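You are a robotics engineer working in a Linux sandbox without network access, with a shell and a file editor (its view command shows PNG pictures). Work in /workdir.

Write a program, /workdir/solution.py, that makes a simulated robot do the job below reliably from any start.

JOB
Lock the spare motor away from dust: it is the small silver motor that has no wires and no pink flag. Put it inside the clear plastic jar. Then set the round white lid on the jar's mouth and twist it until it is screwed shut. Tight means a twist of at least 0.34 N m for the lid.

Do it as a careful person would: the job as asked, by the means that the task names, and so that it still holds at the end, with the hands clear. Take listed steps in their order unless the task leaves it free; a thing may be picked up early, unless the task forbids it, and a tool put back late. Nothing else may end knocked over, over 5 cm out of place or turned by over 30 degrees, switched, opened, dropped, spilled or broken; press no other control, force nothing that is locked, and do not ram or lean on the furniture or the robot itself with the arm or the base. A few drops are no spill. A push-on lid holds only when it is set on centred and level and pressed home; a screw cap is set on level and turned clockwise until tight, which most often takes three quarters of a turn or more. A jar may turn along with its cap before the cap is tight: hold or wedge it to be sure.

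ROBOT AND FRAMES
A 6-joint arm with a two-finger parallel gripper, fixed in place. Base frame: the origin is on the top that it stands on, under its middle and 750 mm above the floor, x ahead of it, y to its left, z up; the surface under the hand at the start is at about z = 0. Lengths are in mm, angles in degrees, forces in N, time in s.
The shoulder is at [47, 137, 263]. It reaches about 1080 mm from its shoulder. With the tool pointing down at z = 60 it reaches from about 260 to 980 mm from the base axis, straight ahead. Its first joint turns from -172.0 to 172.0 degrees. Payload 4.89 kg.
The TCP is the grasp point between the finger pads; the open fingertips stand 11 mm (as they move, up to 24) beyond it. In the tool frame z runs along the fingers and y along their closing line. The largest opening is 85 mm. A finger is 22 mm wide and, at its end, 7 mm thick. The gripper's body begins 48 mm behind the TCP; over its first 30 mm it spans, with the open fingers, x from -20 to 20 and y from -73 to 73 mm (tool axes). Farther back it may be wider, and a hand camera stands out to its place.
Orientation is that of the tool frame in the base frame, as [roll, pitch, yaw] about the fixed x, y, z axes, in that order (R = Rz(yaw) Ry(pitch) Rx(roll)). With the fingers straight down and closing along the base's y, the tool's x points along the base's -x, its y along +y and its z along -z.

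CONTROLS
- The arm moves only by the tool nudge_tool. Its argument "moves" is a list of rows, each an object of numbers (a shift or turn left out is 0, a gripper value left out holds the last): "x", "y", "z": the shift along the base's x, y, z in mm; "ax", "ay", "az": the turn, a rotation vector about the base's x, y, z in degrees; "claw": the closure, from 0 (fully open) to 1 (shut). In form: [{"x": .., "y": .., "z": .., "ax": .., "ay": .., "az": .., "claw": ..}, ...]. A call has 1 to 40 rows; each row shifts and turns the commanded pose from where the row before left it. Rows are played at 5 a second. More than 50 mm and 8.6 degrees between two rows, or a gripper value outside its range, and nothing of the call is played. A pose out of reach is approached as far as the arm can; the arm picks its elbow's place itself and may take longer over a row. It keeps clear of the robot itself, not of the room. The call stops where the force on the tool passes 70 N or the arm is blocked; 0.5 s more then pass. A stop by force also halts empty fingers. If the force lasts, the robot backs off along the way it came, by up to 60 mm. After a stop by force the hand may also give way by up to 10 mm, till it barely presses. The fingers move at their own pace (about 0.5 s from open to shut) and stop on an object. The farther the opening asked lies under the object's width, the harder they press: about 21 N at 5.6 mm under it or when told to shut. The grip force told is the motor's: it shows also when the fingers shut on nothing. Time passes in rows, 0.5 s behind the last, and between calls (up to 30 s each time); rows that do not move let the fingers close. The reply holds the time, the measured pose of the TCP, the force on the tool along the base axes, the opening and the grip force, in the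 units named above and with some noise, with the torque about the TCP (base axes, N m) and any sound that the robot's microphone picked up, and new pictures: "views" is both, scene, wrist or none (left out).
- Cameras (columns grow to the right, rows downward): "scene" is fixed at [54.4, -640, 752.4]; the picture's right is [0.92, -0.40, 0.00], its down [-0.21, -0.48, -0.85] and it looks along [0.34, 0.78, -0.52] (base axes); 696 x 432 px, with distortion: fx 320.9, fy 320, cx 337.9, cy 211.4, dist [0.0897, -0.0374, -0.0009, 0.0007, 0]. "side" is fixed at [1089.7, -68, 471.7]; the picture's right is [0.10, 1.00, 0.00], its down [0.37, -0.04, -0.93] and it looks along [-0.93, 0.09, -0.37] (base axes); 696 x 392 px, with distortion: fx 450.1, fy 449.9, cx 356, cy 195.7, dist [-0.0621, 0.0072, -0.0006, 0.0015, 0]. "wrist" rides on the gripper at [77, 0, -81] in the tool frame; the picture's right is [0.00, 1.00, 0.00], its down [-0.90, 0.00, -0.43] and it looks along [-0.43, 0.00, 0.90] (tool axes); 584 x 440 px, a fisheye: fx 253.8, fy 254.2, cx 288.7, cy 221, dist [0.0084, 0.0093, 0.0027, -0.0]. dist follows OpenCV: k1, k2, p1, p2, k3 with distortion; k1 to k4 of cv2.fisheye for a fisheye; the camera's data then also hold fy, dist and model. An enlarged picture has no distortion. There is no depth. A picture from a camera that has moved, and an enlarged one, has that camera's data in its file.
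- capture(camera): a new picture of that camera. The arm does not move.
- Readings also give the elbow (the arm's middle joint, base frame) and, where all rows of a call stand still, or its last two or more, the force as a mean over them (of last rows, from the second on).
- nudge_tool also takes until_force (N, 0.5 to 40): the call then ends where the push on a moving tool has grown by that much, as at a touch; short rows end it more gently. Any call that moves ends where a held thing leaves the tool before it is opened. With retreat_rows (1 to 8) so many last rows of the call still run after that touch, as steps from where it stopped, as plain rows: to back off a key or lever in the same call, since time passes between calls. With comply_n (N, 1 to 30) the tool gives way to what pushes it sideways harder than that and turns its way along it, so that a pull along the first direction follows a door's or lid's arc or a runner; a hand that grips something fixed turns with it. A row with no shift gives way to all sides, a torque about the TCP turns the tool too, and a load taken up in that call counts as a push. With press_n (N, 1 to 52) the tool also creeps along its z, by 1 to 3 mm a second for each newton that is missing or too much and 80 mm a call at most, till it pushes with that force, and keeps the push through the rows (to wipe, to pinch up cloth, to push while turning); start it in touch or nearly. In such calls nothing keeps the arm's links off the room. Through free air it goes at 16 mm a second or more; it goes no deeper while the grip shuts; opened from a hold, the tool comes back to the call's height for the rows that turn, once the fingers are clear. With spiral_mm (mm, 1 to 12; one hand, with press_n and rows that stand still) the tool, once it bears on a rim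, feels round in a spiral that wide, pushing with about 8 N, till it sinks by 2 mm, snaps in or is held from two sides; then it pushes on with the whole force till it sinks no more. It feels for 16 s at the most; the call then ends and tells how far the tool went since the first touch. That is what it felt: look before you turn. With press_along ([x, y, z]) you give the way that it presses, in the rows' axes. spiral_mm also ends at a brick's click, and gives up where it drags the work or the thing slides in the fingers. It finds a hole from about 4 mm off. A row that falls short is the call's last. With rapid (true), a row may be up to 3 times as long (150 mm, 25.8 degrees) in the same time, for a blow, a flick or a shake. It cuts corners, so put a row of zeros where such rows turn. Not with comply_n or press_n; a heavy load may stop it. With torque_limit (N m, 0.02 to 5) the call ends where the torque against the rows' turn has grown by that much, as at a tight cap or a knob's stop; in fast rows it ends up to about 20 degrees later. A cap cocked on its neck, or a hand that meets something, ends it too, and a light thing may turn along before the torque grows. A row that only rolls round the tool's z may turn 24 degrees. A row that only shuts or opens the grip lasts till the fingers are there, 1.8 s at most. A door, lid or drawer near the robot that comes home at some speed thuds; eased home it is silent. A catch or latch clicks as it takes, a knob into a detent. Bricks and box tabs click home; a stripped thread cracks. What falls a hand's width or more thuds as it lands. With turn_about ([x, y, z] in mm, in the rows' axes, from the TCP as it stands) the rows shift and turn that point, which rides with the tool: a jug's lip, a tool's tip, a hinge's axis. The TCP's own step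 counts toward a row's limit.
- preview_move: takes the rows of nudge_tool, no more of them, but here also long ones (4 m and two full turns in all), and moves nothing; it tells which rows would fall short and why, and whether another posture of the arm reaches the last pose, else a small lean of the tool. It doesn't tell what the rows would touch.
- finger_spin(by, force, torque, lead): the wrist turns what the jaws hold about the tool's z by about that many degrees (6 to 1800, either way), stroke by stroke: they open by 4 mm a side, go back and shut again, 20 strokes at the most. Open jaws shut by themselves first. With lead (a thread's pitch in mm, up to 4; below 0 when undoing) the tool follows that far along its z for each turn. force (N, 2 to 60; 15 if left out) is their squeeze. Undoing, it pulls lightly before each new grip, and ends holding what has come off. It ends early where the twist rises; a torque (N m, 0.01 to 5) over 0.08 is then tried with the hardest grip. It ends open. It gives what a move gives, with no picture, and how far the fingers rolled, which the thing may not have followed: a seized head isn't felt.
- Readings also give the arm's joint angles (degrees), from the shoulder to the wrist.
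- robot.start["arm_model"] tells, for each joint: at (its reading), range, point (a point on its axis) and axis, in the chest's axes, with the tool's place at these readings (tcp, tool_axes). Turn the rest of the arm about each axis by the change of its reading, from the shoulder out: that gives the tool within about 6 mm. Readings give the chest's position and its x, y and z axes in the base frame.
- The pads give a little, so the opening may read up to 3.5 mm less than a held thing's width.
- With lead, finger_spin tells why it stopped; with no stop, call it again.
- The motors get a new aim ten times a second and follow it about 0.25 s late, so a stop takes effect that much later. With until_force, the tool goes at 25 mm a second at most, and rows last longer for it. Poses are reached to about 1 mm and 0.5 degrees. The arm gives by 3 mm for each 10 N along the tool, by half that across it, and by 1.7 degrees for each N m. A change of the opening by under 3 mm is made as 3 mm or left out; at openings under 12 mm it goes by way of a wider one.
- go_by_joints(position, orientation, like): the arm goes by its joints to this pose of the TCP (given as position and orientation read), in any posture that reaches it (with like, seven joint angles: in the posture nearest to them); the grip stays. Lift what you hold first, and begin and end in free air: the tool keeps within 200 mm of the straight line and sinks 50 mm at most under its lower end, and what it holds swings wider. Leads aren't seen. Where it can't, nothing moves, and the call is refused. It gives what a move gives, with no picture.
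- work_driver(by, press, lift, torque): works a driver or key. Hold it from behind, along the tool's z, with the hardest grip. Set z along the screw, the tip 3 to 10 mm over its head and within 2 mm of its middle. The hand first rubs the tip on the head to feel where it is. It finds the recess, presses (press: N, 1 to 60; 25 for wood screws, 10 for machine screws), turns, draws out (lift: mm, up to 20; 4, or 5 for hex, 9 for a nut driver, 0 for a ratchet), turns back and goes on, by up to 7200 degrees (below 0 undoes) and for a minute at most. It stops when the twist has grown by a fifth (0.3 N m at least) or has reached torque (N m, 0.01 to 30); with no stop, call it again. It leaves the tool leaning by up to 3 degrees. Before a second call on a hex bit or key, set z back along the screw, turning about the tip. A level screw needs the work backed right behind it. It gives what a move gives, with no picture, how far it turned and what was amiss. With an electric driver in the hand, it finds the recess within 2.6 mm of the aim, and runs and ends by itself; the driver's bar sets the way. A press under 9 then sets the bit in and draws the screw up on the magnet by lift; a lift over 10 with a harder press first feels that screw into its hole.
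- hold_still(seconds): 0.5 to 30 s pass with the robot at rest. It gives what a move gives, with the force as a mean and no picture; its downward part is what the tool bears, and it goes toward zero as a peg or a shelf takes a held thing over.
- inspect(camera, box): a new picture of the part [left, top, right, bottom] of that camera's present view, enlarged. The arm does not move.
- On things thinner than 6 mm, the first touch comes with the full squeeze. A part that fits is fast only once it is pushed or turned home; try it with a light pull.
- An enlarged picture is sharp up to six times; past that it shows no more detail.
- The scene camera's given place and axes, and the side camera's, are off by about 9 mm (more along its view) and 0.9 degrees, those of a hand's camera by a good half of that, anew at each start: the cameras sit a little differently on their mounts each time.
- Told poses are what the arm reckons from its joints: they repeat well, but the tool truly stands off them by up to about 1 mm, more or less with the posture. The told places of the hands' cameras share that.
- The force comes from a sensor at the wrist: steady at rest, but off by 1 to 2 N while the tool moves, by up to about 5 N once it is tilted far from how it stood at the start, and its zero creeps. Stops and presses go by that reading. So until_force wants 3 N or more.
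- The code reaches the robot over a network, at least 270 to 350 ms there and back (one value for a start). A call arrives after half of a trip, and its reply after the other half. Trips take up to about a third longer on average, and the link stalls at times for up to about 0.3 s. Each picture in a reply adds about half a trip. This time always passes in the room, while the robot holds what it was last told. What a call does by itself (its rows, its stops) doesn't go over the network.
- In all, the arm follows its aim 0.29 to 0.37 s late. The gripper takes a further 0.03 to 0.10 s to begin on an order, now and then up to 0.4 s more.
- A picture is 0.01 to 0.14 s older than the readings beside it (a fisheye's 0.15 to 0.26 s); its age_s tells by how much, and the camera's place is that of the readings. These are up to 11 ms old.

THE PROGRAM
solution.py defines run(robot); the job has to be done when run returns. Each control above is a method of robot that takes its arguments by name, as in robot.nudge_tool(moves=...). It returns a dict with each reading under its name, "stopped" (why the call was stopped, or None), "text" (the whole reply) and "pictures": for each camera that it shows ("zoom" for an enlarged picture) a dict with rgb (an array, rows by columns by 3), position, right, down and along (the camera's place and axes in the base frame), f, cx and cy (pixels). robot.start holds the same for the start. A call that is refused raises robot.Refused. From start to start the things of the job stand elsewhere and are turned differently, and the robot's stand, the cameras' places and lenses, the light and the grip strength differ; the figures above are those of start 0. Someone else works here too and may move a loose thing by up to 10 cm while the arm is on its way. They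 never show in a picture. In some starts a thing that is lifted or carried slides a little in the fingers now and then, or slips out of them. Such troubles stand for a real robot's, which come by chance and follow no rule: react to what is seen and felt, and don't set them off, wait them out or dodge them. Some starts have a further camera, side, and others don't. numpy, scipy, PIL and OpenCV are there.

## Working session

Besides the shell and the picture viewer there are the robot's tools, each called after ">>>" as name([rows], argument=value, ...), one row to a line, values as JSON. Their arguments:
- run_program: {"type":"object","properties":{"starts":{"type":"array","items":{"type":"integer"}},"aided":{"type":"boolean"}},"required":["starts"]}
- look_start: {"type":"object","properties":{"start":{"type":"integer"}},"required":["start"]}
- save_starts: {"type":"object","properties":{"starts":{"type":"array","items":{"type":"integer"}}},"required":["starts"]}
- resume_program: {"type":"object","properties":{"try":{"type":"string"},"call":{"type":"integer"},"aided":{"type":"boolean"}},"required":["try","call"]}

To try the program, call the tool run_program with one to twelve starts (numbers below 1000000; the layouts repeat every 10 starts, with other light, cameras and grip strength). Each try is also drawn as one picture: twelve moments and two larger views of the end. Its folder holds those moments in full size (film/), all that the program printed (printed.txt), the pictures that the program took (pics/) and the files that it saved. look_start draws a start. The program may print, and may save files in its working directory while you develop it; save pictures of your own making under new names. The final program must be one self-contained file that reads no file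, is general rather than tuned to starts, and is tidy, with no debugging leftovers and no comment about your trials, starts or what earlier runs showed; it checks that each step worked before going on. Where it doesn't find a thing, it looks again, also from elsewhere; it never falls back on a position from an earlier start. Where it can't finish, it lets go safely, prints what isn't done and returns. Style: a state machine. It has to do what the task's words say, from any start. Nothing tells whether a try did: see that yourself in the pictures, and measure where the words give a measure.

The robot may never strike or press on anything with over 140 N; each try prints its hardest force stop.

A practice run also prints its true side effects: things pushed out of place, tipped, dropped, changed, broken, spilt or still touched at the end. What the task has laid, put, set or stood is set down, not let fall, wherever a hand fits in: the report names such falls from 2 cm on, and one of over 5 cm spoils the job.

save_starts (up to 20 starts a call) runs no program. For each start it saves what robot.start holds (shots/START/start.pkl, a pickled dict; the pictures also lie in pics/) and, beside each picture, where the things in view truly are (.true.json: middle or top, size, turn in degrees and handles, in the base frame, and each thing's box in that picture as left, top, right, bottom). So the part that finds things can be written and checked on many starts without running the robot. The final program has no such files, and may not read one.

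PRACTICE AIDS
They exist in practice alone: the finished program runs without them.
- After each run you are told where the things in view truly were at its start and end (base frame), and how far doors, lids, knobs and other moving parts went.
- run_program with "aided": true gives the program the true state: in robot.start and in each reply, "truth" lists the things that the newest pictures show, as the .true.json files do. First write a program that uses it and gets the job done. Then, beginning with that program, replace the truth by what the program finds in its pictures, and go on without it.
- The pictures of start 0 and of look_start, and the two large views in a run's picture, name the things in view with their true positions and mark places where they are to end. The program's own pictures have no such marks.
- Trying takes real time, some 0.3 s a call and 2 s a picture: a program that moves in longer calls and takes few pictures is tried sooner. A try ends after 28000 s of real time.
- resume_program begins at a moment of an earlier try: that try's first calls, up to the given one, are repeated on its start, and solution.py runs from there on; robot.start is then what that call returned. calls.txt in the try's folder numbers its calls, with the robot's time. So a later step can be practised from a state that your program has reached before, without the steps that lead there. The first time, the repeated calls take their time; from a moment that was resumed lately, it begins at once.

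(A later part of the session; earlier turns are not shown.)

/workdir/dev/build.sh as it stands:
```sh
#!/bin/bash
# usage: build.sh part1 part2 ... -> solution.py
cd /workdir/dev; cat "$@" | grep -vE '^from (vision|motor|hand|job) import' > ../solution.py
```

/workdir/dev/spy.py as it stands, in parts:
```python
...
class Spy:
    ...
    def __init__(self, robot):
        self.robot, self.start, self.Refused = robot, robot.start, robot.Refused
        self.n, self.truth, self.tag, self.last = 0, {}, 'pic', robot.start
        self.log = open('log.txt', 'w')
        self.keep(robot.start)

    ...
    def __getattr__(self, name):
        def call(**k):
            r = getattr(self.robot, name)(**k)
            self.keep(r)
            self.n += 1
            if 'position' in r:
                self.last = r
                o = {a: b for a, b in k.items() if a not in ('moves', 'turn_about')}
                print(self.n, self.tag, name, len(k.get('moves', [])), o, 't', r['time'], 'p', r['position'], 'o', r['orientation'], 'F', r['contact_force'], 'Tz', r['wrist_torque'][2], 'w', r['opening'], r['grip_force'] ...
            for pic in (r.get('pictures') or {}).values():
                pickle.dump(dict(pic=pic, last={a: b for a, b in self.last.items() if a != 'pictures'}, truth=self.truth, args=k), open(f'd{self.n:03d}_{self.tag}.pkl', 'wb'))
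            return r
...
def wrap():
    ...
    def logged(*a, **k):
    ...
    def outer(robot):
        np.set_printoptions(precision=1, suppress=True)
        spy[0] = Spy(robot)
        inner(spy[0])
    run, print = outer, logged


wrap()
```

```bash
cd /workdir && cat > dev/log.py <<'E'
import sys,re
for l in open(sys.argv[1]+'/log.txt'):
    l=l.rstrip()
    if l.startswith('##'): print(l[:170]); continue
    if len(sys.argv)>2 and not any(a in l.split()[1] for a in sys.argv[2:]): continue
    l=re.sub(r' \S+ nudge_tool','',l,1).replace("{} ","").replace(', ',',').replace("'until_force': ","uf").replace("'torque_limit': ","tl")
    print(l[:200])
E
python3 dev/log.py runs/017_start0 pick put set run tight
```

```text
## state: calibrate
## state: find things
## state: pick motor
26 2 t 39.2 p [470.0,-50.4,380.5] o [-179.9,0.2,180.0] F [-0.2,0.4,-0.4] Tz -0.01 w 35.9 0.1 j6 -25.9
27 7 t 41.5 p [445.4,60.0,150.2] o [-179.9,0.1,170.4] F [0.2,0.1,0.1] Tz 0.0 w 35.9 0.0 j6 -1.6
28 2 t 42.9 p [446.0,58.3,149.5] o [-179.9,0.1,169.9] F [0.2,0.0,0.3] Tz 0.0 w 35.9 0.1 j6 -1.3
30 9 t 46.5 p [368.9,73.1,150.9] o [-179.8,-0.3,-128.0] F [-0.3,0.5,0.0] Tz -0.01 w 35.9 0.0 j6 -63.3
31 4 t 48.2 p [369.5,73.0,65.0] o [179.8,0.1,-128.1] F [0.0,0.2,0.0] Tz 0.01 w 35.9 0.1 j6 -63.6
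33 3 t 50.7 p [371.5,74.3,47.9] o [179.9,0.0,-130.0] F [0.2,-0.1,0.1] Tz -0.01 w 35.9 0.1 j6 -61.4
34 5 {uf4.0} t 52.6 p [370.8,73.8,27.5] o [179.8,0.0,-130.0] F [0.4,0.2,-0.4] Tz 0.0 w 35.9 0.2 j6 -61.5
35 2 t 54.1 p [370.7,73.8,27.6] o [-179.7,0.1,-130.0] F [-0.2,0.3,0.6] Tz 0.0 w 20.0 21.1 j6 -61.4
36 6 t 56.3 p [370.0,73.9,150.4] o [179.9,0.1,-130.0] F [0.0,-0.2,-1.0] Tz 0.0 w 20.0 20.8 j6 -61.6
## state: put motor
38 14 t 60.5 p [347.1,-222.7,149.8] o [-179.9,-0.1,128.2] F [-0.5,0.3,-0.7] Tz -0.01 w 20.0 21.0 j6 -7.6
40 3 t 62.6 p [311.7,-177.3,150.3] o [-179.9,-0.1,128.3] F [-0.1,0.2,-0.5] Tz 0.0 w 20.0 21.2 j6 -9.1
41 2 t 63.9 p [310.5,-177.8,137.8] o [179.8,0.1,128.2] F [-0.1,0.5,0.0] Tz 0.0 w 20.0 20.6 j6 -9.7
43 2 t 65.8 p [298.5,-163.0,138.1] o [-180.0,-0.2,128.2] F [-0.3,0.3,-0.4] Tz -0.01 w 20.0 20.9 j6 -10.2
45 15 {uf4.0} t 70.4 p [298.8,-163.5,83.6] o [-180.0,-0.1,128.2] F [-0.4,0.7,0.3] Tz 0.0 w 20.0 20.8 j6 -10.2 stopped in row 15: the force on the tool changed by as much as was asked; the commanded po
46 4 t 72.4 p [298.2,-162.2,84.6] o [-180.0,-0.2,128.2] F [-0.3,0.3,0.2] Tz 0.0 w 24.0 0.1 j6 -10.2
47 4 t 74.1 p [298.6,-162.2,150.0] o [-180.0,-0.2,128.2] F [-0.2,-0.1,-0.7] Tz -0.01 w 25.1 0.0 j6 -10.1
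## state: check motor
## motor score 0.8682917356491089 [1.  1.4 0. ]
## state: pick lid
52 2 t 80.1 p [346.3,-222.5,149.8] o [179.9,0.1,127.8] F [0.0,0.6,-0.2] Tz 0.01 w 85.3 0.1 j6 -7.4
53 8 t 82.6 p [659.4,-251.0,150.0] o [180.0,0.1,148.2] F [-0.5,0.5,-0.1] Tz -0.01 w 85.3 0.1 j6 -2.8
55 2 t 84.5 p [664.0,-252.1,149.9] o [180.0,0.1,148.2] F [-0.4,0.5,-0.1] Tz -0.01 w 85.3 0.0 j6 -2.7
57 16 t 89.2 p [599.9,-209.9,149.9] o [-179.7,0.0,-90.0] F [-0.2,0.6,-0.2] Tz 0.0 w 85.3 0.1 j6 -124.7
58 5 t 91.1 p [600.1,-210.3,55.6] o [179.8,-0.2,-90.1] F [0.0,0.4,0.0] Tz 0.02 w 85.3 0.0 j6 -124.4
60 3 t 93.2 p [600.2,-211.3,35.7] o [179.8,-0.2,-90.1] F [0.1,-0.2,0.1] Tz 0.01 w 85.3 0.1 j6 -124.5
61 5 {uf4.0} t 95.1 p [599.8,-211.1,19.7] o [-179.7,0.1,-90.1] F [0.2,0.2,-0.2] Tz 0.02 w 85.3 0.1 j6 -124.7
62 2 t 97.3 p [599.9,-211.1,19.5] o [-179.8,0.0,-90.1] F [0.0,-0.2,0.1] Tz 0.01 w 68.0 20.7 j6 -124.7
64 6 t 100.0 p [599.9,-210.9,150.4] o [-179.8,0.1,-90.1] F [-0.2,0.3,-0.6] Tz -0.02 w 68.0 20.7 j6 -124.7
## state: set lid
66 8 t 103.0 p [300.0,-122.3,149.1] o [179.6,-0.1,-91.9] F [0.0,0.2,0.2] Tz -0.01 w 68.0 20.7 j6 -144.5
67 2 t 104.3 p [299.4,-122.3,132.8] o [-179.6,0.1,-92.0] F [-0.4,0.2,0.0] Tz -0.01 w 68.0 20.7 j6 -145.4
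70 4 t 107.1 p [298.2,-162.6,127.6] o [179.7,-0.1,-92.5] F [-0.2,0.8,-0.8] Tz 0.02 w 68.0 20.8 j6 -149.3
72 7 {uf5} t 110.0 p [299.0,-162.7,108.9] o [179.8,-0.2,-92.4] F [-0.2,0.4,0.2] Tz 0.02 w 68.0 21.1 j6 -149.2 stopped in row 7: the force on the tool changed by as much as was asked; the commanded pos
## lid touch True 0.0
## state: run down
73 5 t 111.9 p [298.7,-162.7,108.9] o [179.9,-0.2,-92.4] F [1.2,0.4,6.3] Tz 0.0 w 68.0 21.2 j6 -149.3
74 5 t 113.9 p [298.9,-163.0,108.8] o [179.8,-0.2,-92.4] F [-0.7,1.8,9.6] Tz 0.01 w 68.0 20.8 j6 -149.2
75 5 t 115.8 p [298.9,-162.7,108.8] o [179.8,-0.3,-92.4] F [-0.1,-0.2,11.8] Tz 0.01 w 68.0 20.7 j6 -149.2
76 38 {tl0.12} t 126.5 p [299.6,-163.3,106.3] o [179.7,0.0,19.0] F [-0.4,0.1,1.1] Tz -0.01 w 68.0 21.0 j6 99.2 stopped in row 32: the torque grew by the amount asked; the commanded pose is now the mea
## turned 248.5989528029806 stopped in row 32: the torque grew by the amount asked; the commanded pose is now the measured one
77 2 t 128.1 p [299.6,-163.2,106.2] o [179.7,0.0,19.2] F [0.0,0.2,-0.2] Tz 0.0 w 85.3 0.0 j6 99.0
78 3 t 129.6 p [299.5,-162.8,150.0] o [179.7,0.0,19.2] F [-0.3,0.6,-0.3] Tz 0.0 w 85.3 0.0 j6 99.0
## state: tighten
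79 2 t 131.2 p [299.5,-162.9,150.0] o [179.7,0.0,19.2] F [0.0,0.2,-0.7] Tz 0.0 w 48.3 0.0 j6 99.0
80 15 t 135.2 p [347.3,-225.2,149.7] o [-179.7,-0.3,127.9] F [-0.4,0.8,0.1] Tz -0.01 w 48.3 0.1 j6 -7.2
81 2 t 136.5 p [346.7,-223.7,149.6] o [-179.9,0.2,127.8] F [0.1,0.2,-0.1] Tz 0.0 w 48.3 0.1 j6 -7.4
83 11 t 140.1 p [315.2,-171.6,163.5] o [178.5,-75.9,154.3] F [-0.4,-0.9,0.5] Tz -0.09 w 48.3 0.1 j6 -4.9
85 4 t 142.3 p [314.2,-172.2,124.4] o [-180.0,-76.1,152.8] F [-1.1,-0.8,1.0] Tz -0.12 w 48.3 0.0 j6 -4.5
86 4 {uf4.0} t 144.1 p [314.1,-172.4,117.4] o [180.0,-76.2,152.8] F [-0.3,-1.0,1.8] Tz -0.1 w 48.3 0.0 j6 -4.5 stopped in row 4: the force on the tool changed by as much as was asked; the commanded po
## tighten touch True [-0.3 -0.3  0. ]
87 5 t 146.0 p [314.3,-172.1,116.4] o [179.8,-77.2,153.0] F [-0.3,-1.7,27.1] Tz -0.14 w 48.3 0.3 j6 -4.2
88 5 t 147.9 p [314.4,-172.0,115.9] o [179.8,-77.9,153.0] F [-0.2,-1.7,43.6] Tz -0.07 w 48.3 0.5 j6 -4.0
89 5 t 149.9 p [314.3,-172.1,115.8] o [179.8,-78.1,153.1] F [-0.6,-2.1,47.7] Tz -0.14 w 48.9 1.1 j6 -3.9
90 20 {tl0.47} t 153.7 p [311.5,-175.6,116.4] o [179.5,-78.7,140.1] F [0.6,-1.2,4.8] Tz -0.11 w 48.3 0.0 j6 -2.3 stopped in row 8: the torque grew by the amount asked; the commanded pose is now the me
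## stroke 13.294605976325329 stopped in row 8: the torque grew by the amount asked; the commanded pose is now the measured one
91 4 t 155.6 p [311.3,-175.3,140.4] o [179.4,-78.1,140.0] F [0.2,-1.0,1.0] Tz -0.05 w 48.3 0.0 j6 -2.4
92 3 t 157.1 p [314.4,-172.9,124.5] o [179.6,-76.1,153.2] F [-0.8,-1.6,0.7] Tz -0.19 w 48.3 0.1 j6 -4.6
93 4 {uf4.0} t 158.8 p [314.7,-171.6,117.2] o [179.8,-76.2,153.0] F [-1.0,-1.5,2.3] Tz -0.19 w 48.3 0.1 j6 -4.5 stopped in row 4: the force on the tool changed by as much as was asked; the commanded p
## tighten touch True [ 0.3  0.5 -0.2]
94 5 t 160.8 p [315.2,-171.8,116.1] o [179.6,-77.1,153.2] F [-0.5,-1.6,26.9] Tz -0.17 w 48.3 0.4 j6 -4.2
95 5 t 162.8 p [315.2,-171.7,115.7] o [179.7,-77.9,153.2] F [-0.4,-2.9,43.4] Tz -0.26 w 48.9 0.7 j6 -4.0
96 5 t 164.7 p [314.9,-171.5,115.6] o [179.7,-78.0,153.2] F [1.1,-2.3,47.7] Tz -0.12 w 48.9 0.4 j6 -4.0
97 20 {tl0.47} t 166.4 p [314.1,-172.7,116.6] o [-179.9,-78.4,149.6] F [1.0,-1.8,4.7] Tz -0.17 w 48.3 0.4 j6 -3.4 stopped in row 3: the torque grew by the amount asked; the commanded pose is now the m
## stroke 3.208598074878523 stopped in row 3: the torque grew by the amount asked; the commanded pose is now the measured one
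98 4 t 168.1 p [313.9,-172.3,140.4] o [-179.7,-77.9,149.2] F [-0.2,-0.7,0.6] Tz -0.07 w 48.3 0.0 j6 -3.5
99 3 t 169.8 p [314.1,-172.2,190.2] o [-179.7,-77.8,149.2] F [-0.4,-1.6,0.7] Tz -0.18 w 48.3 0.1 j6 -3.5
100 11 t 173.0 p [349.3,-195.0,220.1] o [179.8,-0.3,127.7] F [0.1,0.1,-0.9] Tz 0.0 w 48.3 0.1 j6 -4.4
## done/workdir/dev/log.py:6: DeprecationWarning: 'count' is passed as positional argument
  l=re.sub(r' \S+ nudge_tool','',l,1).replace("{} ","").replace(', ',',').replace("'until_force': ","uf").replace("'torque_limit': ","tl")
```

View /workdir/runs/017_start0/film.png

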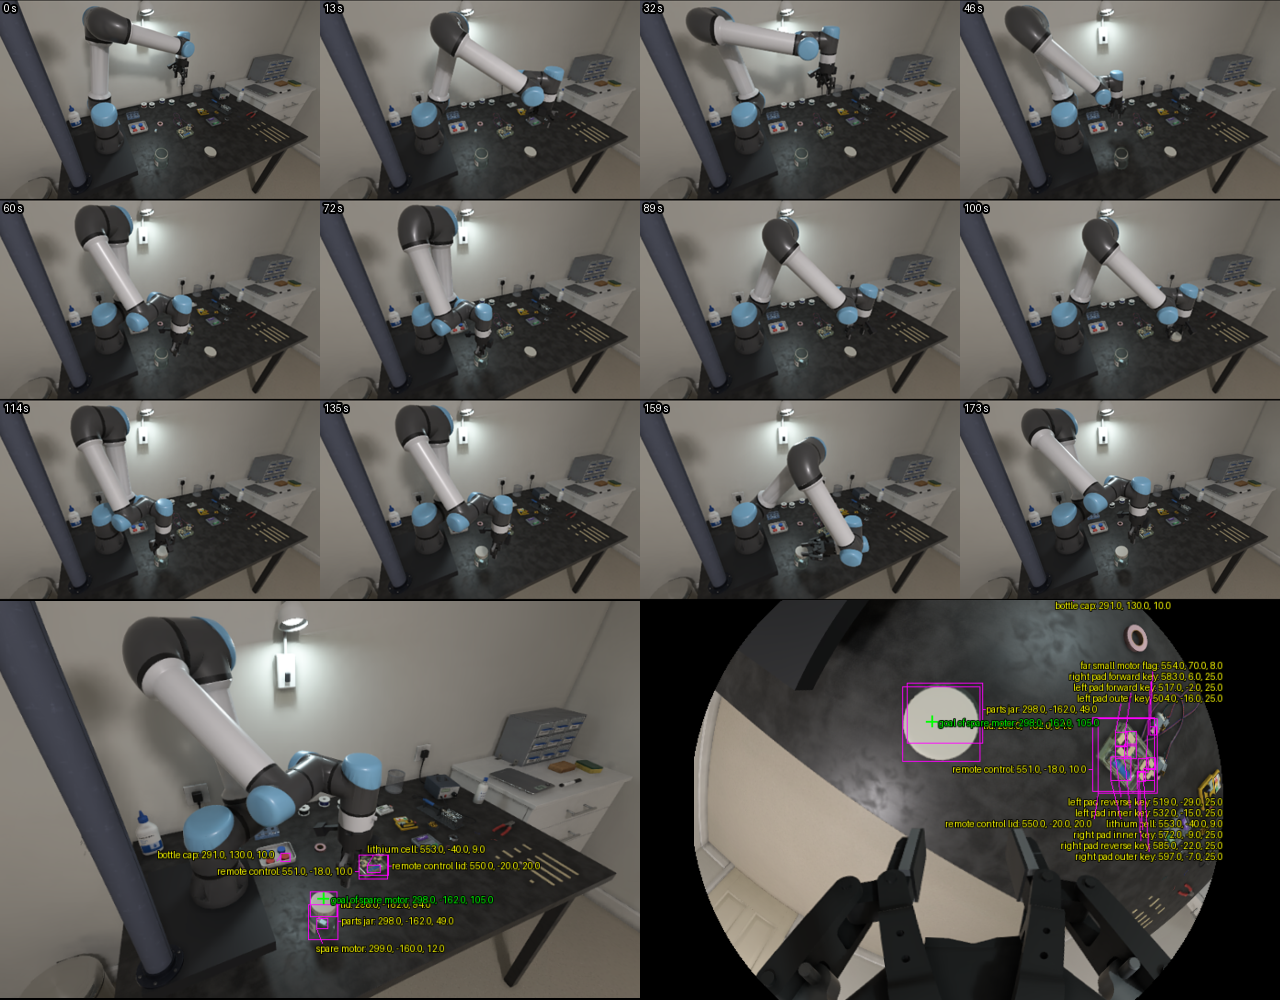

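```bash
cd /workdir && sed -i "s/l,1).replace/l,count=1).replace/" dev/log.py && python3 - <<'E'
s=open('dev/spy.py').read()
s=s.replace("""        inner(spy[0])
""","""        inner(spy[0])
        S = spy[0]
        if S.truth:
            S.tag = 'final'; S.capture(camera='wrist')
            J, L, M = (S.truth.get(n) for n in ('parts jar', 'lid', 'spare motor'))
            logged('FINAL', J['centre'], J['yaw'], L['centre'], L['yaw'], L.get('tilt'), M['centre'])
""")
s=s.replace("""            for pic in (r.get('pictures') or {}).values():
""","""            if r.get('pictures') and self.truth:
                now = {n: (self.truth[n]['centre'], self.truth[n]['yaw'], self.truth[n].get('tilt')) for n in ('parts jar', 'lid', 'spare motor') if n in self.truth}
                ch = {n: v for n, v in now.items() if self.seen.get(n) != v}
                self.seen = now
                if ch:
                    print(self.n, self.tag, 'TRUTH', ch, file=self.log, flush=True)
            for pic in (r.get('pictures') or {}).values():
""").replace("self.log = open('log.txt', 'w')","self.log = open('log.txt', 'w'); self.seen = {}")
open('dev/spy.py','w').write(s)
E
cat > dev/sum.py <<'E'
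import sys,glob,re
for d in sorted(glob.glob(f'runs/{sys.argv[1]}_start*'),key=lambda s:int(s.split('start')[1])):
    out=[]
    for l in open(d+'/log.txt'):
        l=l.rstrip()
        if l.startswith('## state:'): out.append(''.join(w[:3] for w in l.split()[2:]))
        elif l.startswith('##'):
            l=re.sub(r'stopped in row \d+: the (\w+).*',r'\1',l[3:]); l=re.sub(r'(\d\.\d\d)\d+',r'\1',l); out.append('['+l[:110]+']')
        elif 'stopped' in l and 'asked' not in l or '|' in l: out.append('<'+l.split()[0]+' '+l[l.find('j6')+9:][:90]+'>')
    print(d[5:],' '.join(out))
E
dev/build.sh vision.py hand.py job.py spy.py
```

```text
(no output)
```

>>> run_program(starts=[1,2,3,4,5,6,7,8,9], aided=true)

```text
start 1: the program ran to its end; ended at 178 s after 136 calls; force stops 0; side effects: none; picture: runs/018_start1/film.png
truly, at the start (base frame, mm): spare motor middle [456.0, 73.0, 8.0], turned 145.0 degrees; parts jar middle [462.0, -311.0, 49.0], turned 84.0 degrees; left pad reverse key middle [569.0, -29.0, 25.0], slid to -0.0 (shut 0.0, open 2.0); left pad outer key middle [554.0, -16.0, 25.0], slid to -0.0 (shut 0.0, open 2.0); left pad inner key middle [582.0, -15.0, 25.0], slid to -0.0 (shut 0.0, open 2.0); left pad forward key middle [567.0, -2.0, 25.0], slid to -0.0 (shut 0.0, open 2.0); remote control lid middle [600.0, -20.0, 20.0], turned to -0.0 degrees (shut 0.0, open 125.0); right pad inner key middle [622.0, -9.0, 25.0], slid to -0.0 (shut 0.0, open 2.0); right pad reverse key middle [635.0, -22.0, 25.0], slid to -0.0 (shut 0.0, open 2.0); lithium cell middle [603.0, -40.0, 9.0], turned 6.0 degrees; right pad forward key middle [633.0, 6.0, 25.0], slid to -0.0 (shut 0.0, open 2.0); right pad outer key middle [647.0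, -7.0, 25.0], slid to -0.0 (shut 0.0, open 2.0); remote control middle [601.0, -18.0, 10.0], turned 6.0 degrees; lid middle [650.0, -210.0, 8.0], turned 0.0 degrees; far small motor middle [604.0, 75.0, 8.0], turned -176.0 degrees; near small motor middle [667.0, 31.0, 8.0], turned -172.0 degrees
truly, at the end (base frame, mm): spare motor middle [494.0, -184.0, 8.0], turned 86.0 degrees; parts jar middle [462.0, -311.0, 49.0], turned 84.0 degrees; spare motor shaft middle [475.0, -182.0, 8.0], turned to -0.0 degrees (shut 0.0, open 360.0); lid middle [650.0, -210.0, 8.0], turned 0.0 degrees; left pad reverse key middle [569.0, -29.0, 25.0], slid to -0.0 (shut 0.0, open 2.0); left pad outer key middle [554.0, -16.0, 25.0], slid to -0.0 (shut 0.0, open 2.0); lithium cell middle [603.0, -40.0, 9.0], turned 6.0 degrees; left pad inner key middle [582.0, -15.0, 25.0], slid to -0.0 (shut 0.0, open 2.0); left pad forward key middle [567.0, -2.0, 25.0], slid to -0.0 (shut 0.0, open 2.0); remote control lid middle [600.0, -20.0, 20.0], turned to -0.0 degrees (shut 0.0, open 125.0); remote control middle [601.0, -18.0, 10.0], turned 6.0 degrees; right pad reverse key middle [635.0, -22.0, 25.0], slid to -0.0 (shut 0.0, open 2.0); right pad inner key middle [622.0, -9.0, 25.0], slid to -0.0 (shut 0.0, open 2.0); right pad outer key middle [647.0, -7.0, 25.0], slid to -0.0 (shut 0.0, open 2.0); right pad forward key middle [633.0, 6.0, 25.0], slid to -0.0 (shut 0.0, open 2.0); near small motor middle [667.0, 31.0, 8.0], turned -172.0 degrees
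truly, parts that move: left pad reverse key slides from 0 (shut) to 2 (open) mm: -0 at the start, -0 to -0 on the way, -0 at the end; left pad outer key slides from 0 (shut) to 2 (open) mm: -0 at the start, -0 to -0 on the way, -0 at the end; left pad inner key slides from 0 (shut) to 2 (open) mm: -0 at the start, -0 to -0 on the way, -0 at the end; left pad forward key slides from 0 (shut) to 2 (open) mm: -0 at the start, -0 to -0 on the way, -0 at the end; remote control lid turns from 0 (shut) to 125 (open) degrees: -0 at the start, -0 to -0 on the way, -0 at the end; right pad inner key slides from 0 (shut) to 2 (open) mm: -0 at the start, -0 to -0 on the way, -0 at the end; right pad reverse key slides from 0 (shut) to 2 (open) mm: -0 at the start, -0 to -0 on the way, -0 at the end; right pad forward key slides from 0 (shut) to 2 (open) mm: -0 at the start, -0 to -0 on the way, -0 at the end
not done: the motor is not in the jar, the lid is not on the jar, the lid is not tight

start 2: the program ran to its end; ended at 363 s after 343 calls; force stops 0; side effects: scrap jar was pushed out of place; scrap jar is still touched; picture: runs/018_start2/film.png
truly, at the start (base frame, mm): spare motor middle [479.0, 185.0, 8.0], turned -55.0 degrees; parts jar middle [300.0, -260.0, 49.0], turned -90.0 degrees; lid middle [600.0, -210.0, 8.0], turned 0.0 degrees
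truly, at the end (base frame, mm): spare motor middle [678.0, -83.0, 307.0], turned -90.0 degrees; parts jar middle [680.0, -81.0, 344.0], turned -29.0 degrees; right pad outer key middle [597.0, -7.0, 25.0], slid to -0.0 (shut 0.0, open 2.0); right pad reverse key middle [585.0, -22.0, 25.0], slid to -0.0 (shut 0.0, open 2.0); right pad inner key middle [572.0, -9.0, 25.0], slid to -0.0 (shut 0.0, open 2.0); right pad forward key middle [583.0, 6.0, 25.0], slid to -0.0 (shut 0.0, open 2.0); remote control lid middle [550.0, -20.0, 20.0], turned to -0.0 degrees (shut 0.0, open 125.0); near gear motor flag middle [646.0, 17.0, 5.0], turned to 0.0 degrees (shut 0.0, open 360.0); left pad inner key middle [532.0, -15.0, 25.0], slid to -0.0 (shut 0.0, open 2.0); near small motor middle [617.0, 31.0, 8.0], turned -172.0 degrees; left pad reverse key middle [519.0, -29.0, 25.0], slid to -0.0 (shut 0.0, open 2.0); near gear motor middle [636.0, 37.0, 5.0], turned -154.0 degrees; lithium cell middle [553.0, -40.0, 9.0], turned 6.0 degrees; lithium cell middle [815.0, -24.0, 11.0], turned 1.0 degrees; left pad forward key middle [517.0, -2.0, 25.0], slid to -0.0 (shut 0.0, open 2.0); lid middle [600.0, -210.0, 8.0], turned 0.0 degrees
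truly, parts that move: left pad outer key slides from 0 (shut) to 2 (open) mm: -0 at the start, -0 to -0 on the way, -0 at the end; left pad reverse key slides from 0 (shut) to 2 (open) mm: -0 at the start, -0 to -0 on the way, -0 at the end; left pad forward key slides from 0 (shut) to 2 (open) mm: -0 at the start, -0 to -0 on the way, -0 at the end; left pad inner key slides from 0 (shut) to 2 (open) mm: -0 at the start, -0 to -0 on the way, -0 at the end; remote control lid turns from 0 (shut) to 125 (open) degrees: -0 at the start, -0 to -0 on the way, -0 at the end; right pad inner key slides from 0 (shut) to 2 (open) mm: -0 at the start, -0 to -0 on the way, -0 at the end; right pad reverse key slides from 0 (shut) to 2 (open) mm: -0 at the start, -0 to -0 on the way, -0 at the end; right pad forward key slides from 0 (shut) to 2 (open) mm: -0 at the start, -0 to -0 on the way, -0 at the end
not found: jar
not found: jar
not found: jar
not found: jar
not found: jar
not found: jar
not found: jar
not found: jar
not done: the motor is not in the jar, the lid is not on the jar, the lid is not tight

start 3: the program ran to its end; ended at 348 s after 319 calls; force stops 0; side effects: scrap jar tipped; scrap jar was pushed out of place; scrap jar was dropped, not set down; picture: runs/018_start3/film.png
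truly, at the start (base frame, mm): spare motor middle [488.0, 1.0, 8.0], turned -21.0 degrees; parts jar middle [321.0, -109.0, 49.0], turned 9.0 degrees; lid middle [650.0, -210.0, 8.0], turned 0.0 degrees; left pad reverse key middle [569.0, -29.0, 25.0], slid to -0.0 (shut 0.0, open 2.0)
truly, at the end (base frame, mm): spare motor middle [554.0, 167.0, 8.0], turned -152.0 degrees; parts jar middle [384.0, 25.0, 40.0], turned 152.0 degrees; right pad reverse key middle [636.0, -22.0, 25.0], slid to -0.0 (shut 0.0, open 2.0); right pad outer key middle [647.0, -8.0, 25.0], slid to -0.0 (shut 0.0, open 2.0); right pad inner key middle [623.0, -9.0, 25.0], slid to -0.0 (shut 0.0, open 2.0); right pad forward key middle [634.0, 5.0, 25.0], slid to -0.0 (shut 0.0, open 2.0); remote control lid middle [601.0, -20.0, 20.0], turned to -0.0 degrees (shut 0.0, open 125.0); left pad inner key middle [582.0, -15.0, 25.0], slid to -0.0 (shut 0.0, open 2.0); left pad reverse key middle [570.0, -29.0, 25.0], slid to -0.0 (shut 0.0, open 2.0); left pad forward key middle [568.0, -2.0, 25.0], slid to -0.0 (shut 0.0, open 2.0); lithium cell middle [603.0, -40.0, 9.0], turned 5.0 degrees; left pad outer key middle [555.0, -16.0, 25.0], slid to -0.0 (shut 0.0, open 2.0); near small motor middle [667.0, 31.0, 8.0], turned -172.0 degrees; remote control middle [601.0, -18.0, 10.0], turned 5.0 degrees; near gear motor middle [686.0, 37.0, 5.0], turned -154.0 degrees; lid middle [650.0, -210.0, 8.0], turned 0.0 degrees
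truly, parts that move: left pad reverse key slides from 0 (shut) to 2 (open) mm: -0 at the start, -0 to -0 on the way, -0 at the end; left pad outer key slides from 0 (shut) to 2 (open) mm: -0 at the start, -0 to -0 on the way, -0 at the end; left pad forward key slides from 0 (shut) to 2 (open) mm: -0 at the start, -0 to -0 on the way, -0 at the end; left pad inner key slides from 0 (shut) to 2 (open) mm: -0 at the start, -0 to -0 on the way, -0 at the end; remote control lid turns from 0 (shut) to 125 (open) degrees: -0 at the start, -0 to -0 on the way, -0 at the end; right pad inner key slides from 0 (shut) to 2 (open) mm: -0 at the start, -0 to -0 on the way, -0 at the end; right pad reverse key slides from 0 (shut) to 2 (open) mm: -0 at the start, -0 to -0 on the way, -0 at the end; right pad forward key slides from 0 (shut) to 2 (open) mm: -0 at the start, -0 to -0 on the way, -0 at the end
not found: jar
not found: jar
not found: jar
not found: jar
not found: jar
not found: jar
not found: jar
not found: jar
not done: the motor is not in the jar, the lid is not on the jar, the lid is not tight

start 4: the program ran to its end; ended at 368 s after 337 calls; force stops 0; side effects: scrap jar was pushed out of place; scrap jar is still touched; picture: runs/018_start4/film.png
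truly, at the start (base frame, mm): spare motor middle [409.0, 59.0, 8.0], turned -59.0 degrees; parts jar middle [287.0, -205.0, 49.0], turned -3.0 degrees
truly, at the end (base frame, mm): spare motor middle [668.0, -77.0, 306.0], turned -88.0 degrees; parts jar middle [684.0, -80.0, 344.0], turned 54.0 degrees; right pad reverse key middle [635.0, -22.0, 25.0], slid to -0.0 (shut 0.0, open 2.0); right pad outer key middle [647.0, -7.0, 25.0], slid to -0.0 (shut 0.0, open 2.0); right pad inner key middle [622.0, -9.0, 25.0], slid to -0.0 (shut 0.0, open 2.0); right pad forward key middle [633.0, 6.0, 25.0], slid to -0.0 (shut 0.0, open 2.0); remote control lid middle [600.0, -20.0, 20.0], turned to -0.0 degrees (shut 0.0, open 125.0); left pad inner key middle [582.0, -15.0, 25.0], slid to -0.0 (shut 0.0, open 2.0); left pad reverse key middle [569.0, -29.0, 25.0], slid to -0.0 (shut 0.0, open 2.0); left pad forward key middle [567.0, -2.0, 25.0], slid to -0.0 (shut 0.0, open 2.0); lithium cell middle [603.0, -40.0, 9.0], turned 6.0 degrees; left pad outer key middle [554.0, -16.0, 25.0], slid to -0.0 (shut 0.0, open 2.0); near small motor flag middle [667.0, 26.0, 8.0], turned to -0.0 degrees (shut 0.0, open 360.0); near small motor middle [667.0, 31.0, 8.0], turned -172.0 degrees; remote control middle [601.0, -18.0, 10.0], turned 6.0 degrees; near gear motor flag middle [696.0, 17.0, 5.0], turned to 0.0 degrees (shut 0.0, open 360.0)
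truly, parts that move: left pad outer key slides from 0 (shut) to 2 (open) mm: -0 at the start, -0 to -0 on the way, -0 at the end; left pad reverse key slides from 0 (shut) to 2 (open) mm: -0 at the start, -0 to -0 on the way, -0 at the end; left pad forward key slides from 0 (shut) to 2 (open) mm: -0 at the start, -0 to -0 on the way, -0 at the end; left pad inner key slides from 0 (shut) to 2 (open) mm: -0 at the start, -0 to -0 on the way, -0 at the end; remote control lid turns from 0 (shut) to 125 (open) degrees: -0 at the start, -0 to -0 on the way, -0 at the end; right pad inner key slides from 0 (shut) to 2 (open) mm: -0 at the start, -0 to -0 on the way, -0 at the end; right pad reverse key slides from 0 (shut) to 2 (open) mm: -0 at the start, -0 to -0 on the way, -0 at the end; right pad forward key slides from 0 (shut) to 2 (open) mm: -0 at the start, -0 to -0 on the way, -0 at the end
not found: jar
not found: jar
not found: jar
not found: jar
not found: jar
not found: jar
not found: jar
not found: jar
not done: the motor is not in the jar, the lid is not on the jar, the lid is not tight

start 5: the program ran to its end; ended at 364 s after 340 calls; force stops 0; side effects: scrap jar tipped; scrap jar was pushed out of place; scrap jar was dropped, not set down; picture: runs/018_start5/film.png
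truly, at the start (base frame, mm): spare motor middle [486.0, 54.0, 8.0], turned -19.0 degrees; parts jar middle [369.0, -205.0, 49.0], turned -147.0 degrees; left pad forward key middle [567.0, -2.0, 25.0], slid to -0.0 (shut 0.0, open 2.0); left pad outer key middle [554.0, -16.0, 25.0], slid to -0.0 (shut 0.0, open 2.0); left pad inner key middle [582.0, -15.0, 25.0], slid to -0.0 (shut 0.0, open 2.0); left pad reverse key middle [569.0, -29.0, 25.0], slid to -0.0 (shut 0.0, open 2.0); far small motor middle [604.0, 75.0, 8.0], turned -176.0 degrees; right pad forward key middle [633.0, 6.0, 25.0], slid to -0.0 (shut 0.0, open 2.0); right pad inner key middle [622.0, -9.0, 25.0], slid to -0.0 (shut 0.0, open 2.0); remote control lid middle [600.0, -20.0, 20.0], turned to -0.0 degrees (shut 0.0, open 125.0); tape roll middle [480.0, 155.0, 5.0], turned 0.0 degrees; far gear motor middle [622.0, 86.0, 5.0], turned 176.0 degrees; green and black wire middle [623.0, 94.0, 4.0]; blue and red wire middle [624.0, 96.0, 3.0]; right pad outer key middle [647.0, -7.0, 25.0], slid to -0.0 (shut 0.0, open 2.0); right pad reverse key middle [635.0, -22.0, 25.0], slid to -0.0 (shut 0.0, open 2.0)
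truly, at the end (base frame, mm): spare motor middle [509.0, -107.0, 13.0], turned 76.0 degrees; parts jar middle [493.0, -83.0, 39.0], turned -149.0 degrees; right pad reverse key middle [635.0, -22.0, 25.0], slid to -0.0 (shut 0.0, open 2.0); right pad outer key middle [647.0, -7.0, 25.0], slid to -0.0 (shut 0.0, open 2.0); right pad inner key middle [622.0, -9.0, 25.0], slid to -0.0 (shut 0.0, open 2.0); right pad forward key middle [633.0, 6.0, 25.0], slid to -0.0 (shut 0.0, open 2.0); remote control lid middle [600.0, -19.0, 20.0], turned to -0.0 degrees (shut 0.0, open 125.0); left pad inner key middle [582.0, -15.0, 25.0], slid to -0.0 (shut 0.0, open 2.0); left pad reverse key middle [569.0, -28.0, 25.0], slid to -0.0 (shut 0.0, open 2.0); left pad forward key middle [567.0, -2.0, 25.0], slid to -0.0 (shut 0.0, open 2.0); lithium cell middle [603.0, -40.0, 9.0], turned 6.0 degrees; left pad outer key middle [554.0, -16.0, 25.0], slid to -0.0 (shut 0.0, open 2.0); near small motor middle [667.0, 31.0, 8.0], turned -172.0 degrees; remote control middle [601.0, -18.0, 10.0], turned 6.0 degrees; near gear motor middle [686.0, 37.0, 5.0], turned -154.0 degrees; lid middle [650.0, -210.0, 8.0], turned 0.0 degrees
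truly, parts that move: left pad forward key slides from 0 (shut) to 2 (open) mm: -0 at the start, -0 to -0 on the way, -0 at the end; left pad outer key slides from 0 (shut) to 2 (open) mm: -0 at the start, -0 to -0 on the way, -0 at the end; left pad inner key slides from 0 (shut) to 2 (open) mm: -0 at the start, -0 to -0 on the way, -0 at the end; left pad reverse key slides from 0 (shut) to 2 (open) mm: -0 at the start, -0 to -0 on the way, -0 at the end; right pad forward key slides from 0 (shut) to 2 (open) mm: -0 at the start, -0 to -0 on the way, -0 at the end; right pad inner key slides from 0 (shut) to 2 (open) mm: -0 at the start, -0 to -0 on the way, -0 at the end; remote control lid turns from 0 (shut) to 125 (open) degrees: -0 at the start, -0 to -0 on the way, -0 at the end; right pad outer key slides from 0 (shut) to 2 (open) mm: -0 at the start, -0 to -0 on the way, -0 at the end
not found: jar
not found: jar
not found: jar
not found: jar
not found: jar
not found: jar
not found: jar
not found: jar
not done: the motor is not in the jar, the lid is not on the jar, the lid is not tight

start 6: the program ran to its end; ended at 357 s after 328 calls; force stops 0; side effects: scrap jar was pushed out of place; scrap jar is still touched; picture: runs/018_start6/film.png
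truly, at the start (base frame, mm): spare motor middle [419.0, -58.0, 8.0], turned 84.0 degrees; parts jar middle [256.0, -213.0, 49.0], turned 57.0 degrees
truly, at the end (base frame, mm): spare motor middle [684.0, -86.0, 308.0], turned 94.0 degrees; parts jar middle [681.0, -80.0, 345.0], turned 121.0 degrees; lithium cell middle [765.0, -24.0, 11.0], turned 1.0 degrees; right pad outer key middle [547.0, -7.0, 25.0], slid to -0.0 (shut 0.0, open 2.0); right pad reverse key middle [535.0, -22.0, 25.0], slid to -0.0 (shut 0.0, open 2.0); lithium cell middle [765.0, 24.0, 11.0], turned 1.0 degrees; right pad forward key middle [533.0, 6.0, 25.0], slid to -0.0 (shut 0.0, open 2.0); cell tray middle [765.0, 0.0, 7.0], turned 0.0 degrees; right pad inner key middle [522.0, -9.0, 25.0], slid to -0.0 (shut 0.0, open 2.0); near gear motor middle [586.0, 37.0, 5.0], turned -154.0 degrees; near small motor middle [567.0, 31.0, 8.0], turned -172.0 degrees; remote control lid middle [500.0, -20.0, 20.0], turned to -0.0 degrees (shut 0.0, open 125.0); left pad inner key middle [482.0, -15.0, 25.0], slid to -0.0 (shut 0.0, open 2.0); lid middle [550.0, -210.0, 8.0], turned 0.0 degrees; lithium cell middle [503.0, -40.0, 9.0], turned 6.0 degrees; left pad reverse key middle [469.0, -29.0, 25.0], slid to -0.0 (shut 0.0, open 2.0)
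truly, parts that move: left pad reverse key slides from 0 (shut) to 2 (open) mm: -0 at the start, -0 to -0 on the way, -0 at the end; left pad inner key slides from 0 (shut) to 2 (open) mm: -0 at the start, -0 to -0 on the way, -0 at the end; left pad outer key slides from 0 (shut) to 2 (open) mm: -0 at the start, -0 to -0 on the way, -0 at the end; left pad forward key slides from 0 (shut) to 2 (open) mm: -0 at the start, -0 to -0 on the way, -0 at the end; right pad inner key slides from 0 (shut) to 2 (open) mm: -0 at the start, -0 to -0 on the way, -0 at the end; right pad reverse key slides from 0 (shut) to 2 (open) mm: -0 at the start, -0 to -0 on the way, -0 at the end; remote control lid turns from 0 (shut) to 125 (open) degrees: -0 at the start, -0 to -0 on the way, -0 at the end; right pad forward key slides from 0 (shut) to 2 (open) mm: -0 at the start, -0 to -0 on the way, -0 at the end
not found: jar
not found: jar
not found: jar
not found: jar
not found: jar
not found: jar
not found: jar
not found: jar
not done: the motor is not in the jar, the lid is not on the jar, the lid is not tight

start 7: the program ran to its end; ended at 370 s after 323 calls; force stops 0; side effects: scrap jar was pushed out of place; scrap jar is still touched; picture: runs/018_start7/film.png
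truly, at the start (base frame, mm): spare motor middle [375.0, -50.0, 8.0], turned -137.0 degrees; parts jar middle [364.0, -214.0, 49.0], turned -103.0 degrees; wall lamp switch middle [470.0, 416.0, 559.0], turned to 12.0 degrees (shut -12.0, open 12.0); tape roll middle [480.0, 158.0, 5.0], turned 0.0 degrees; bottle cap middle [341.0, 171.0, 10.0], turned 90.0 degrees; bottle cap middle [341.0, 130.0, 10.0], turned 30.0 degrees; left pad forward key middle [567.0, -2.0, 25.0], slid to -0.0 (shut 0.0, open 2.0); far small motor middle [604.0, 75.0, 8.0], turned -176.0 degrees; left pad outer key middle [554.0, -16.0, 25.0], slid to -0.0 (shut 0.0, open 2.0); blue and red wire middle [624.0, 96.0, 3.0]; green and black wire middle [623.0, 94.0, 4.0]; parts tray middle [315.0, 150.0, 11.0], turned -4.0 degrees; green and black wire middle [637.0, 130.0, 3.0]; far gear motor middle [622.0, 86.0, 5.0], turned 176.0 degrees; blue and red wire middle [638.0, 129.0, 3.0]; left pad inner key middle [582.0, -15.0, 25.0], slid to -0.0 (shut 0.0, open 2.0)
truly, at the end (base frame, mm): spare motor middle [667.0, -72.0, 305.0], turned -83.0 degrees; parts jar middle [683.0, -81.0, 344.0], turned -52.0 degrees; right pad reverse key middle [635.0, -22.0, 25.0], slid to -0.0 (shut 0.0, open 2.0); right pad outer key middle [647.0, -7.0, 25.0], slid to -0.0 (shut 0.0, open 2.0); right pad inner key middle [622.0, -9.0, 25.0], slid to -0.0 (shut 0.0, open 2.0); right pad forward key middle [633.0, 6.0, 25.0], slid to -0.0 (shut 0.0, open 2.0); remote control lid middle [600.0, -20.0, 20.0], turned to -0.0 degrees (shut 0.0, open 125.0); left pad inner key middle [582.0, -15.0, 25.0], slid to -0.0 (shut 0.0, open 2.0); left pad reverse key middle [569.0, -29.0, 25.0], slid to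 -0.0 (shut 0.0, open 2.0); left pad forward key middle [567.0, -2.0, 25.0], slid to -0.0 (shut 0.0, open 2.0); lithium cell middle [603.0, -40.0, 9.0], turned 6.0 degrees; left pad outer key middle [554.0, -16.0, 25.0], slid to -0.0 (shut 0.0, open 2.0); near small motor flag middle [667.0, 26.0, 8.0], turned to -0.0 degrees (shut 0.0, open 360.0); near small motor middle [667.0, 31.0, 8.0], turned -172.0 degrees; near gear motor flag middle [696.0, 17.0, 5.0], turned to 0.0 degrees (shut 0.0, open 360.0); remote control middle [601.0, -18.0, 10.0], turned 6.0 degrees
truly, parts that move: wall lamp switch turns from -12 (shut) to 12 (open) degrees: 12 at the start, 12 to 12 on the way, 12 at the end; left pad forward key slides from 0 (shut) to 2 (open) mm: -0 at the start, -0 to -0 on the way, -0 at the end; left pad outer key slides from 0 (shut) to 2 (open) mm: -0 at the start, -0 to -0 on the way, -0 at the end; left pad inner key slides from 0 (shut) to 2 (open) mm: -0 at the start, -0 to -0 on the way, -0 at the end; left pad reverse key slides from 0 (shut) to 2 (open) mm: -0 at the start, -0 to -0 on the way, -0 at the end; remote control lid turns from 0 (shut) to 125 (open) degrees: -0 at the start, -0 to -0 on the way, -0 at the end; right pad inner key slides from 0 (shut) to 2 (open) mm: -0 at the start, -0 to -0 on the way, -0 at the end; right pad reverse key slides from 0 (shut) to 2 (open) mm: -0 at the start, -0 to -0 on the way, -0 at the end
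not found: jar
not found: jar
not found: jar
not found: jar
not found: jar
not found: jar
not found: jar
not found: jar
not done: the motor is not in the jar, the lid is not on the jar, the lid is not tight

start 8: the program ran to its end; ended at 177 s after 130 calls; force stops 0; side effects: none; picture: runs/018_start8/film.png
truly, at the start (base frame, mm): spare motor middle [536.0, -90.0, 8.0], turned 168.0 degrees; parts jar middle [425.0, -214.0, 49.0], turned -95.0 degrees; wall lamp switch middle [420.0, 416.0, 559.0], turned to 12.0 degrees (shut -12.0, open 12.0); tape roll middle [430.0, 181.0, 5.0], turned 0.0 degrees; left pad forward key middle [517.0, -2.0, 25.0], slid to -0.0 (shut 0.0, open 2.0); left pad outer key middle [504.0, -16.0, 25.0], slid to -0.0 (shut 0.0, open 2.0); left pad inner key middle [532.0, -15.0, 25.0], slid to -0.0 (shut 0.0, open 2.0); bottle cap middle [291.0, 130.0, 10.0], turned 30.0 degrees; far small motor middle [554.0, 75.0, 8.0], turned -176.0 degrees; left pad reverse key middle [519.0, -29.0, 25.0], slid to -0.0 (shut 0.0, open 2.0); bottle cap middle [291.0, 171.0, 10.0], turned 90.0 degrees; far gear motor middle [572.0, 86.0, 5.0], turned 176.0 degrees; green and black wire middle [573.0, 94.0, 4.0]; blue and red wire middle [574.0, 96.0, 3.0]; right pad forward key middle [583.0, 6.0, 25.0], slid to -0.0 (shut 0.0, open 2.0); right pad inner key middle [572.0, -9.0, 25.0], slid to -0.0 (shut 0.0, open 2.0)
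truly, at the end (base frame, mm): spare motor middle [482.0, -88.0, 8.0], turned 171.0 degrees; parts jar middle [425.0, -214.0, 49.0], turned -95.0 degrees; left pad reverse key middle [519.0, -29.0, 25.0], slid to -0.0 (shut 0.0, open 2.0); left pad outer key middle [504.0, -16.0, 25.0], slid to -0.0 (shut 0.0, open 2.0); left pad inner key middle [532.0, -15.0, 25.0], slid to -0.0 (shut 0.0, open 2.0); left pad forward key middle [517.0, -2.0, 25.0], slid to -0.0 (shut 0.0, open 2.0); lithium cell middle [553.0, -40.0, 9.0], turned 6.0 degrees; remote control lid middle [550.0, -20.0, 20.0], turned to -0.0 degrees (shut 0.0, open 125.0); remote control middle [551.0, -18.0, 10.0], turned 6.0 degrees; right pad inner key middle [572.0, -9.0, 25.0], slid to -0.0 (shut 0.0, open 2.0); right pad reverse key middle [585.0, -22.0, 25.0], slid to -0.0 (shut 0.0, open 2.0); right pad forward key middle [583.0, 6.0, 25.0], slid to -0.0 (shut 0.0, open 2.0); right pad outer key middle [597.0, -7.0, 25.0], slid to -0.0 (shut 0.0, open 2.0); right pad outer switch plunger middle [593.0, -8.0, 14.0], slid to -0.0 (shut 0.0, open 1.0); lid middle [600.0, -210.0, 8.0], turned 0.0 degrees; far small motor flag middle [554.0, 70.0, 8.0], turned to 0.0 degrees (shut 0.0, open 360.0)
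truly, parts that move: wall lamp switch turns from -12 (shut) to 12 (open) degrees: 12 at the start, 12 to 12 on the way, 12 at the end; left pad forward key slides from 0 (shut) to 2 (open) mm: -0 at the start, -0 to -0 on the way, -0 at the end; left pad outer key slides from 0 (shut) to 2 (open) mm: -0 at the start, -0 to -0 on the way, -0 at the end; left pad inner key slides from 0 (shut) to 2 (open) mm: -0 at the start, -0 to -0 on the way, -0 at the end; left pad reverse key slides from 0 (shut) to 2 (open) mm: -0 at the start, -0 to -0 on the way, -0 at the end; right pad forward key slides from 0 (shut) to 2 (open) mm: -0 at the start, -0 to -0 on the way, -0 at the end; right pad inner key slides from 0 (shut) to 2 (open) mm: -0 at the start, -0 to -0 on the way, -0 at the end; remote control lid turns from 0 (shut) to 125 (open) degrees: -0 at the start, -0 to -0 on the way, -0 at the end
not done: the motor is not in the jar, the lid is not on the jar, the lid is not tight

start 9: the program ran to its end; ended at 179 s after 104 calls; force stops 0; side effects: none; picture: runs/018_start9/film.png
truly, at the start (base frame, mm): spare motor middle [408.0, 184.0, 8.0], turned -58.0 degrees; parts jar middle [276.0, -206.0, 49.0], turned 12.0 degrees; lid middle [600.0, -210.0, 8.0], turned 0.0 degrees; left pad reverse key middle [519.0, -29.0, 25.0], slid to -0.0 (shut 0.0, open 2.0); left pad outer key middle [504.0, -16.0, 25.0], slid to -0.0 (shut 0.0, open 2.0); left pad inner key middle [532.0, -15.0, 25.0], slid to -0.0 (shut 0.0, open 2.0); left pad forward key middle [517.0, -2.0, 25.0], slid to -0.0 (shut 0.0, open 2.0); remote control lid middle [550.0, -20.0, 20.0], turned to -0.0 degrees (shut 0.0, open 125.0); lithium cell middle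 [553.0, -40.0, 9.0], turned 6.0 degrees; right pad inner key middle [572.0, -9.0, 25.0], slid to -0.0 (shut 0.0, open 2.0); remote control middle [551.0, -18.0, 10.0], turned 6.0 degrees; right pad outer key middle [597.0, -7.0, 25.0], slid to -0.0 (shut 0.0, open 2.0); right pad forward key middle [583.0, 6.0, 25.0], slid to -0.0 (shut 0.0, open 2.0)
truly, at the end (base frame, mm): spare motor middle [279.0, -204.0, 14.0], turned -174.0 degrees; parts jar middle [277.0, -209.0, 49.0], turned -12.0 degrees; lid middle [277.0, -209.0, 94.0], turned 75.0 degrees; left pad reverse key middle [519.0, -29.0, 25.0], slid to -0.0 (shut 0.0, open 2.0); left pad outer key middle [504.0, -16.0, 25.0], slid to -0.0 (shut 0.0, open 2.0); left pad inner key middle [532.0, -15.0, 25.0], slid to -0.0 (shut 0.0, open 2.0); left pad forward key middle [517.0, -2.0, 25.0], slid to -0.0 (shut 0.0, open 2.0); lithium cell middle [553.0, -40.0, 9.0], turned 6.0 degrees; remote control lid middle [550.0, -20.0, 20.0], turned to -0.0 degrees (shut 0.0, open 125.0); remote control middle [551.0, -18.0, 10.0], turned 6.0 degrees; right pad inner key middle [572.0, -9.0, 25.0], slid to -0.0 (shut 0.0, open 2.0); right pad reverse key middle [585.0, -22.0, 25.0], slid to -0.0 (shut 0.0, open 2.0); right pad forward key middle [583.0, 6.0, 25.0], slid to -0.0 (shut 0.0, open 2.0); right pad outer key middle [597.0, -7.0, 25.0], slid to -0.0 (shut 0.0, open 2.0); bottle cap middle [291.0, 130.0, 10.0], turned 30.0 degrees; bottle cap middle [237.0, 130.0, 10.0], turned 0.0 degrees
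truly, parts that move: left pad reverse key slides from 0 (shut) to 2 (open) mm: -0 at the start, -0 to -0 on the way, -0 at the end; left pad outer key slides from 0 (shut) to 2 (open) mm: -0 at the start, -0 to -0 on the way, -0 at the end; left pad inner key slides from 0 (shut) to 2 (open) mm: -0 at the start, -0 to -0 on the way, -0 at the end; left pad forward key slides from 0 (shut) to 2 (open) mm: -0 at the start, -0 to -0 on the way, -0 at the end; remote control lid turns from 0 (shut) to 125 (open) degrees: -0 at the start, -0 to -0 on the way, -0 at the end; right pad inner key slides from 0 (shut) to 2 (open) mm: -0 at the start, -0 to -0 on the way, -0 at the end; right pad outer key slides from 0 (shut) to 2 (open) mm: -0 at the start, -0 to -0 on the way, -0 at the end; right pad forward key slides from 0 (shut) to 2 (open) mm: -0 at the start, -0 to -0 on the way, -0 at the end
done
```

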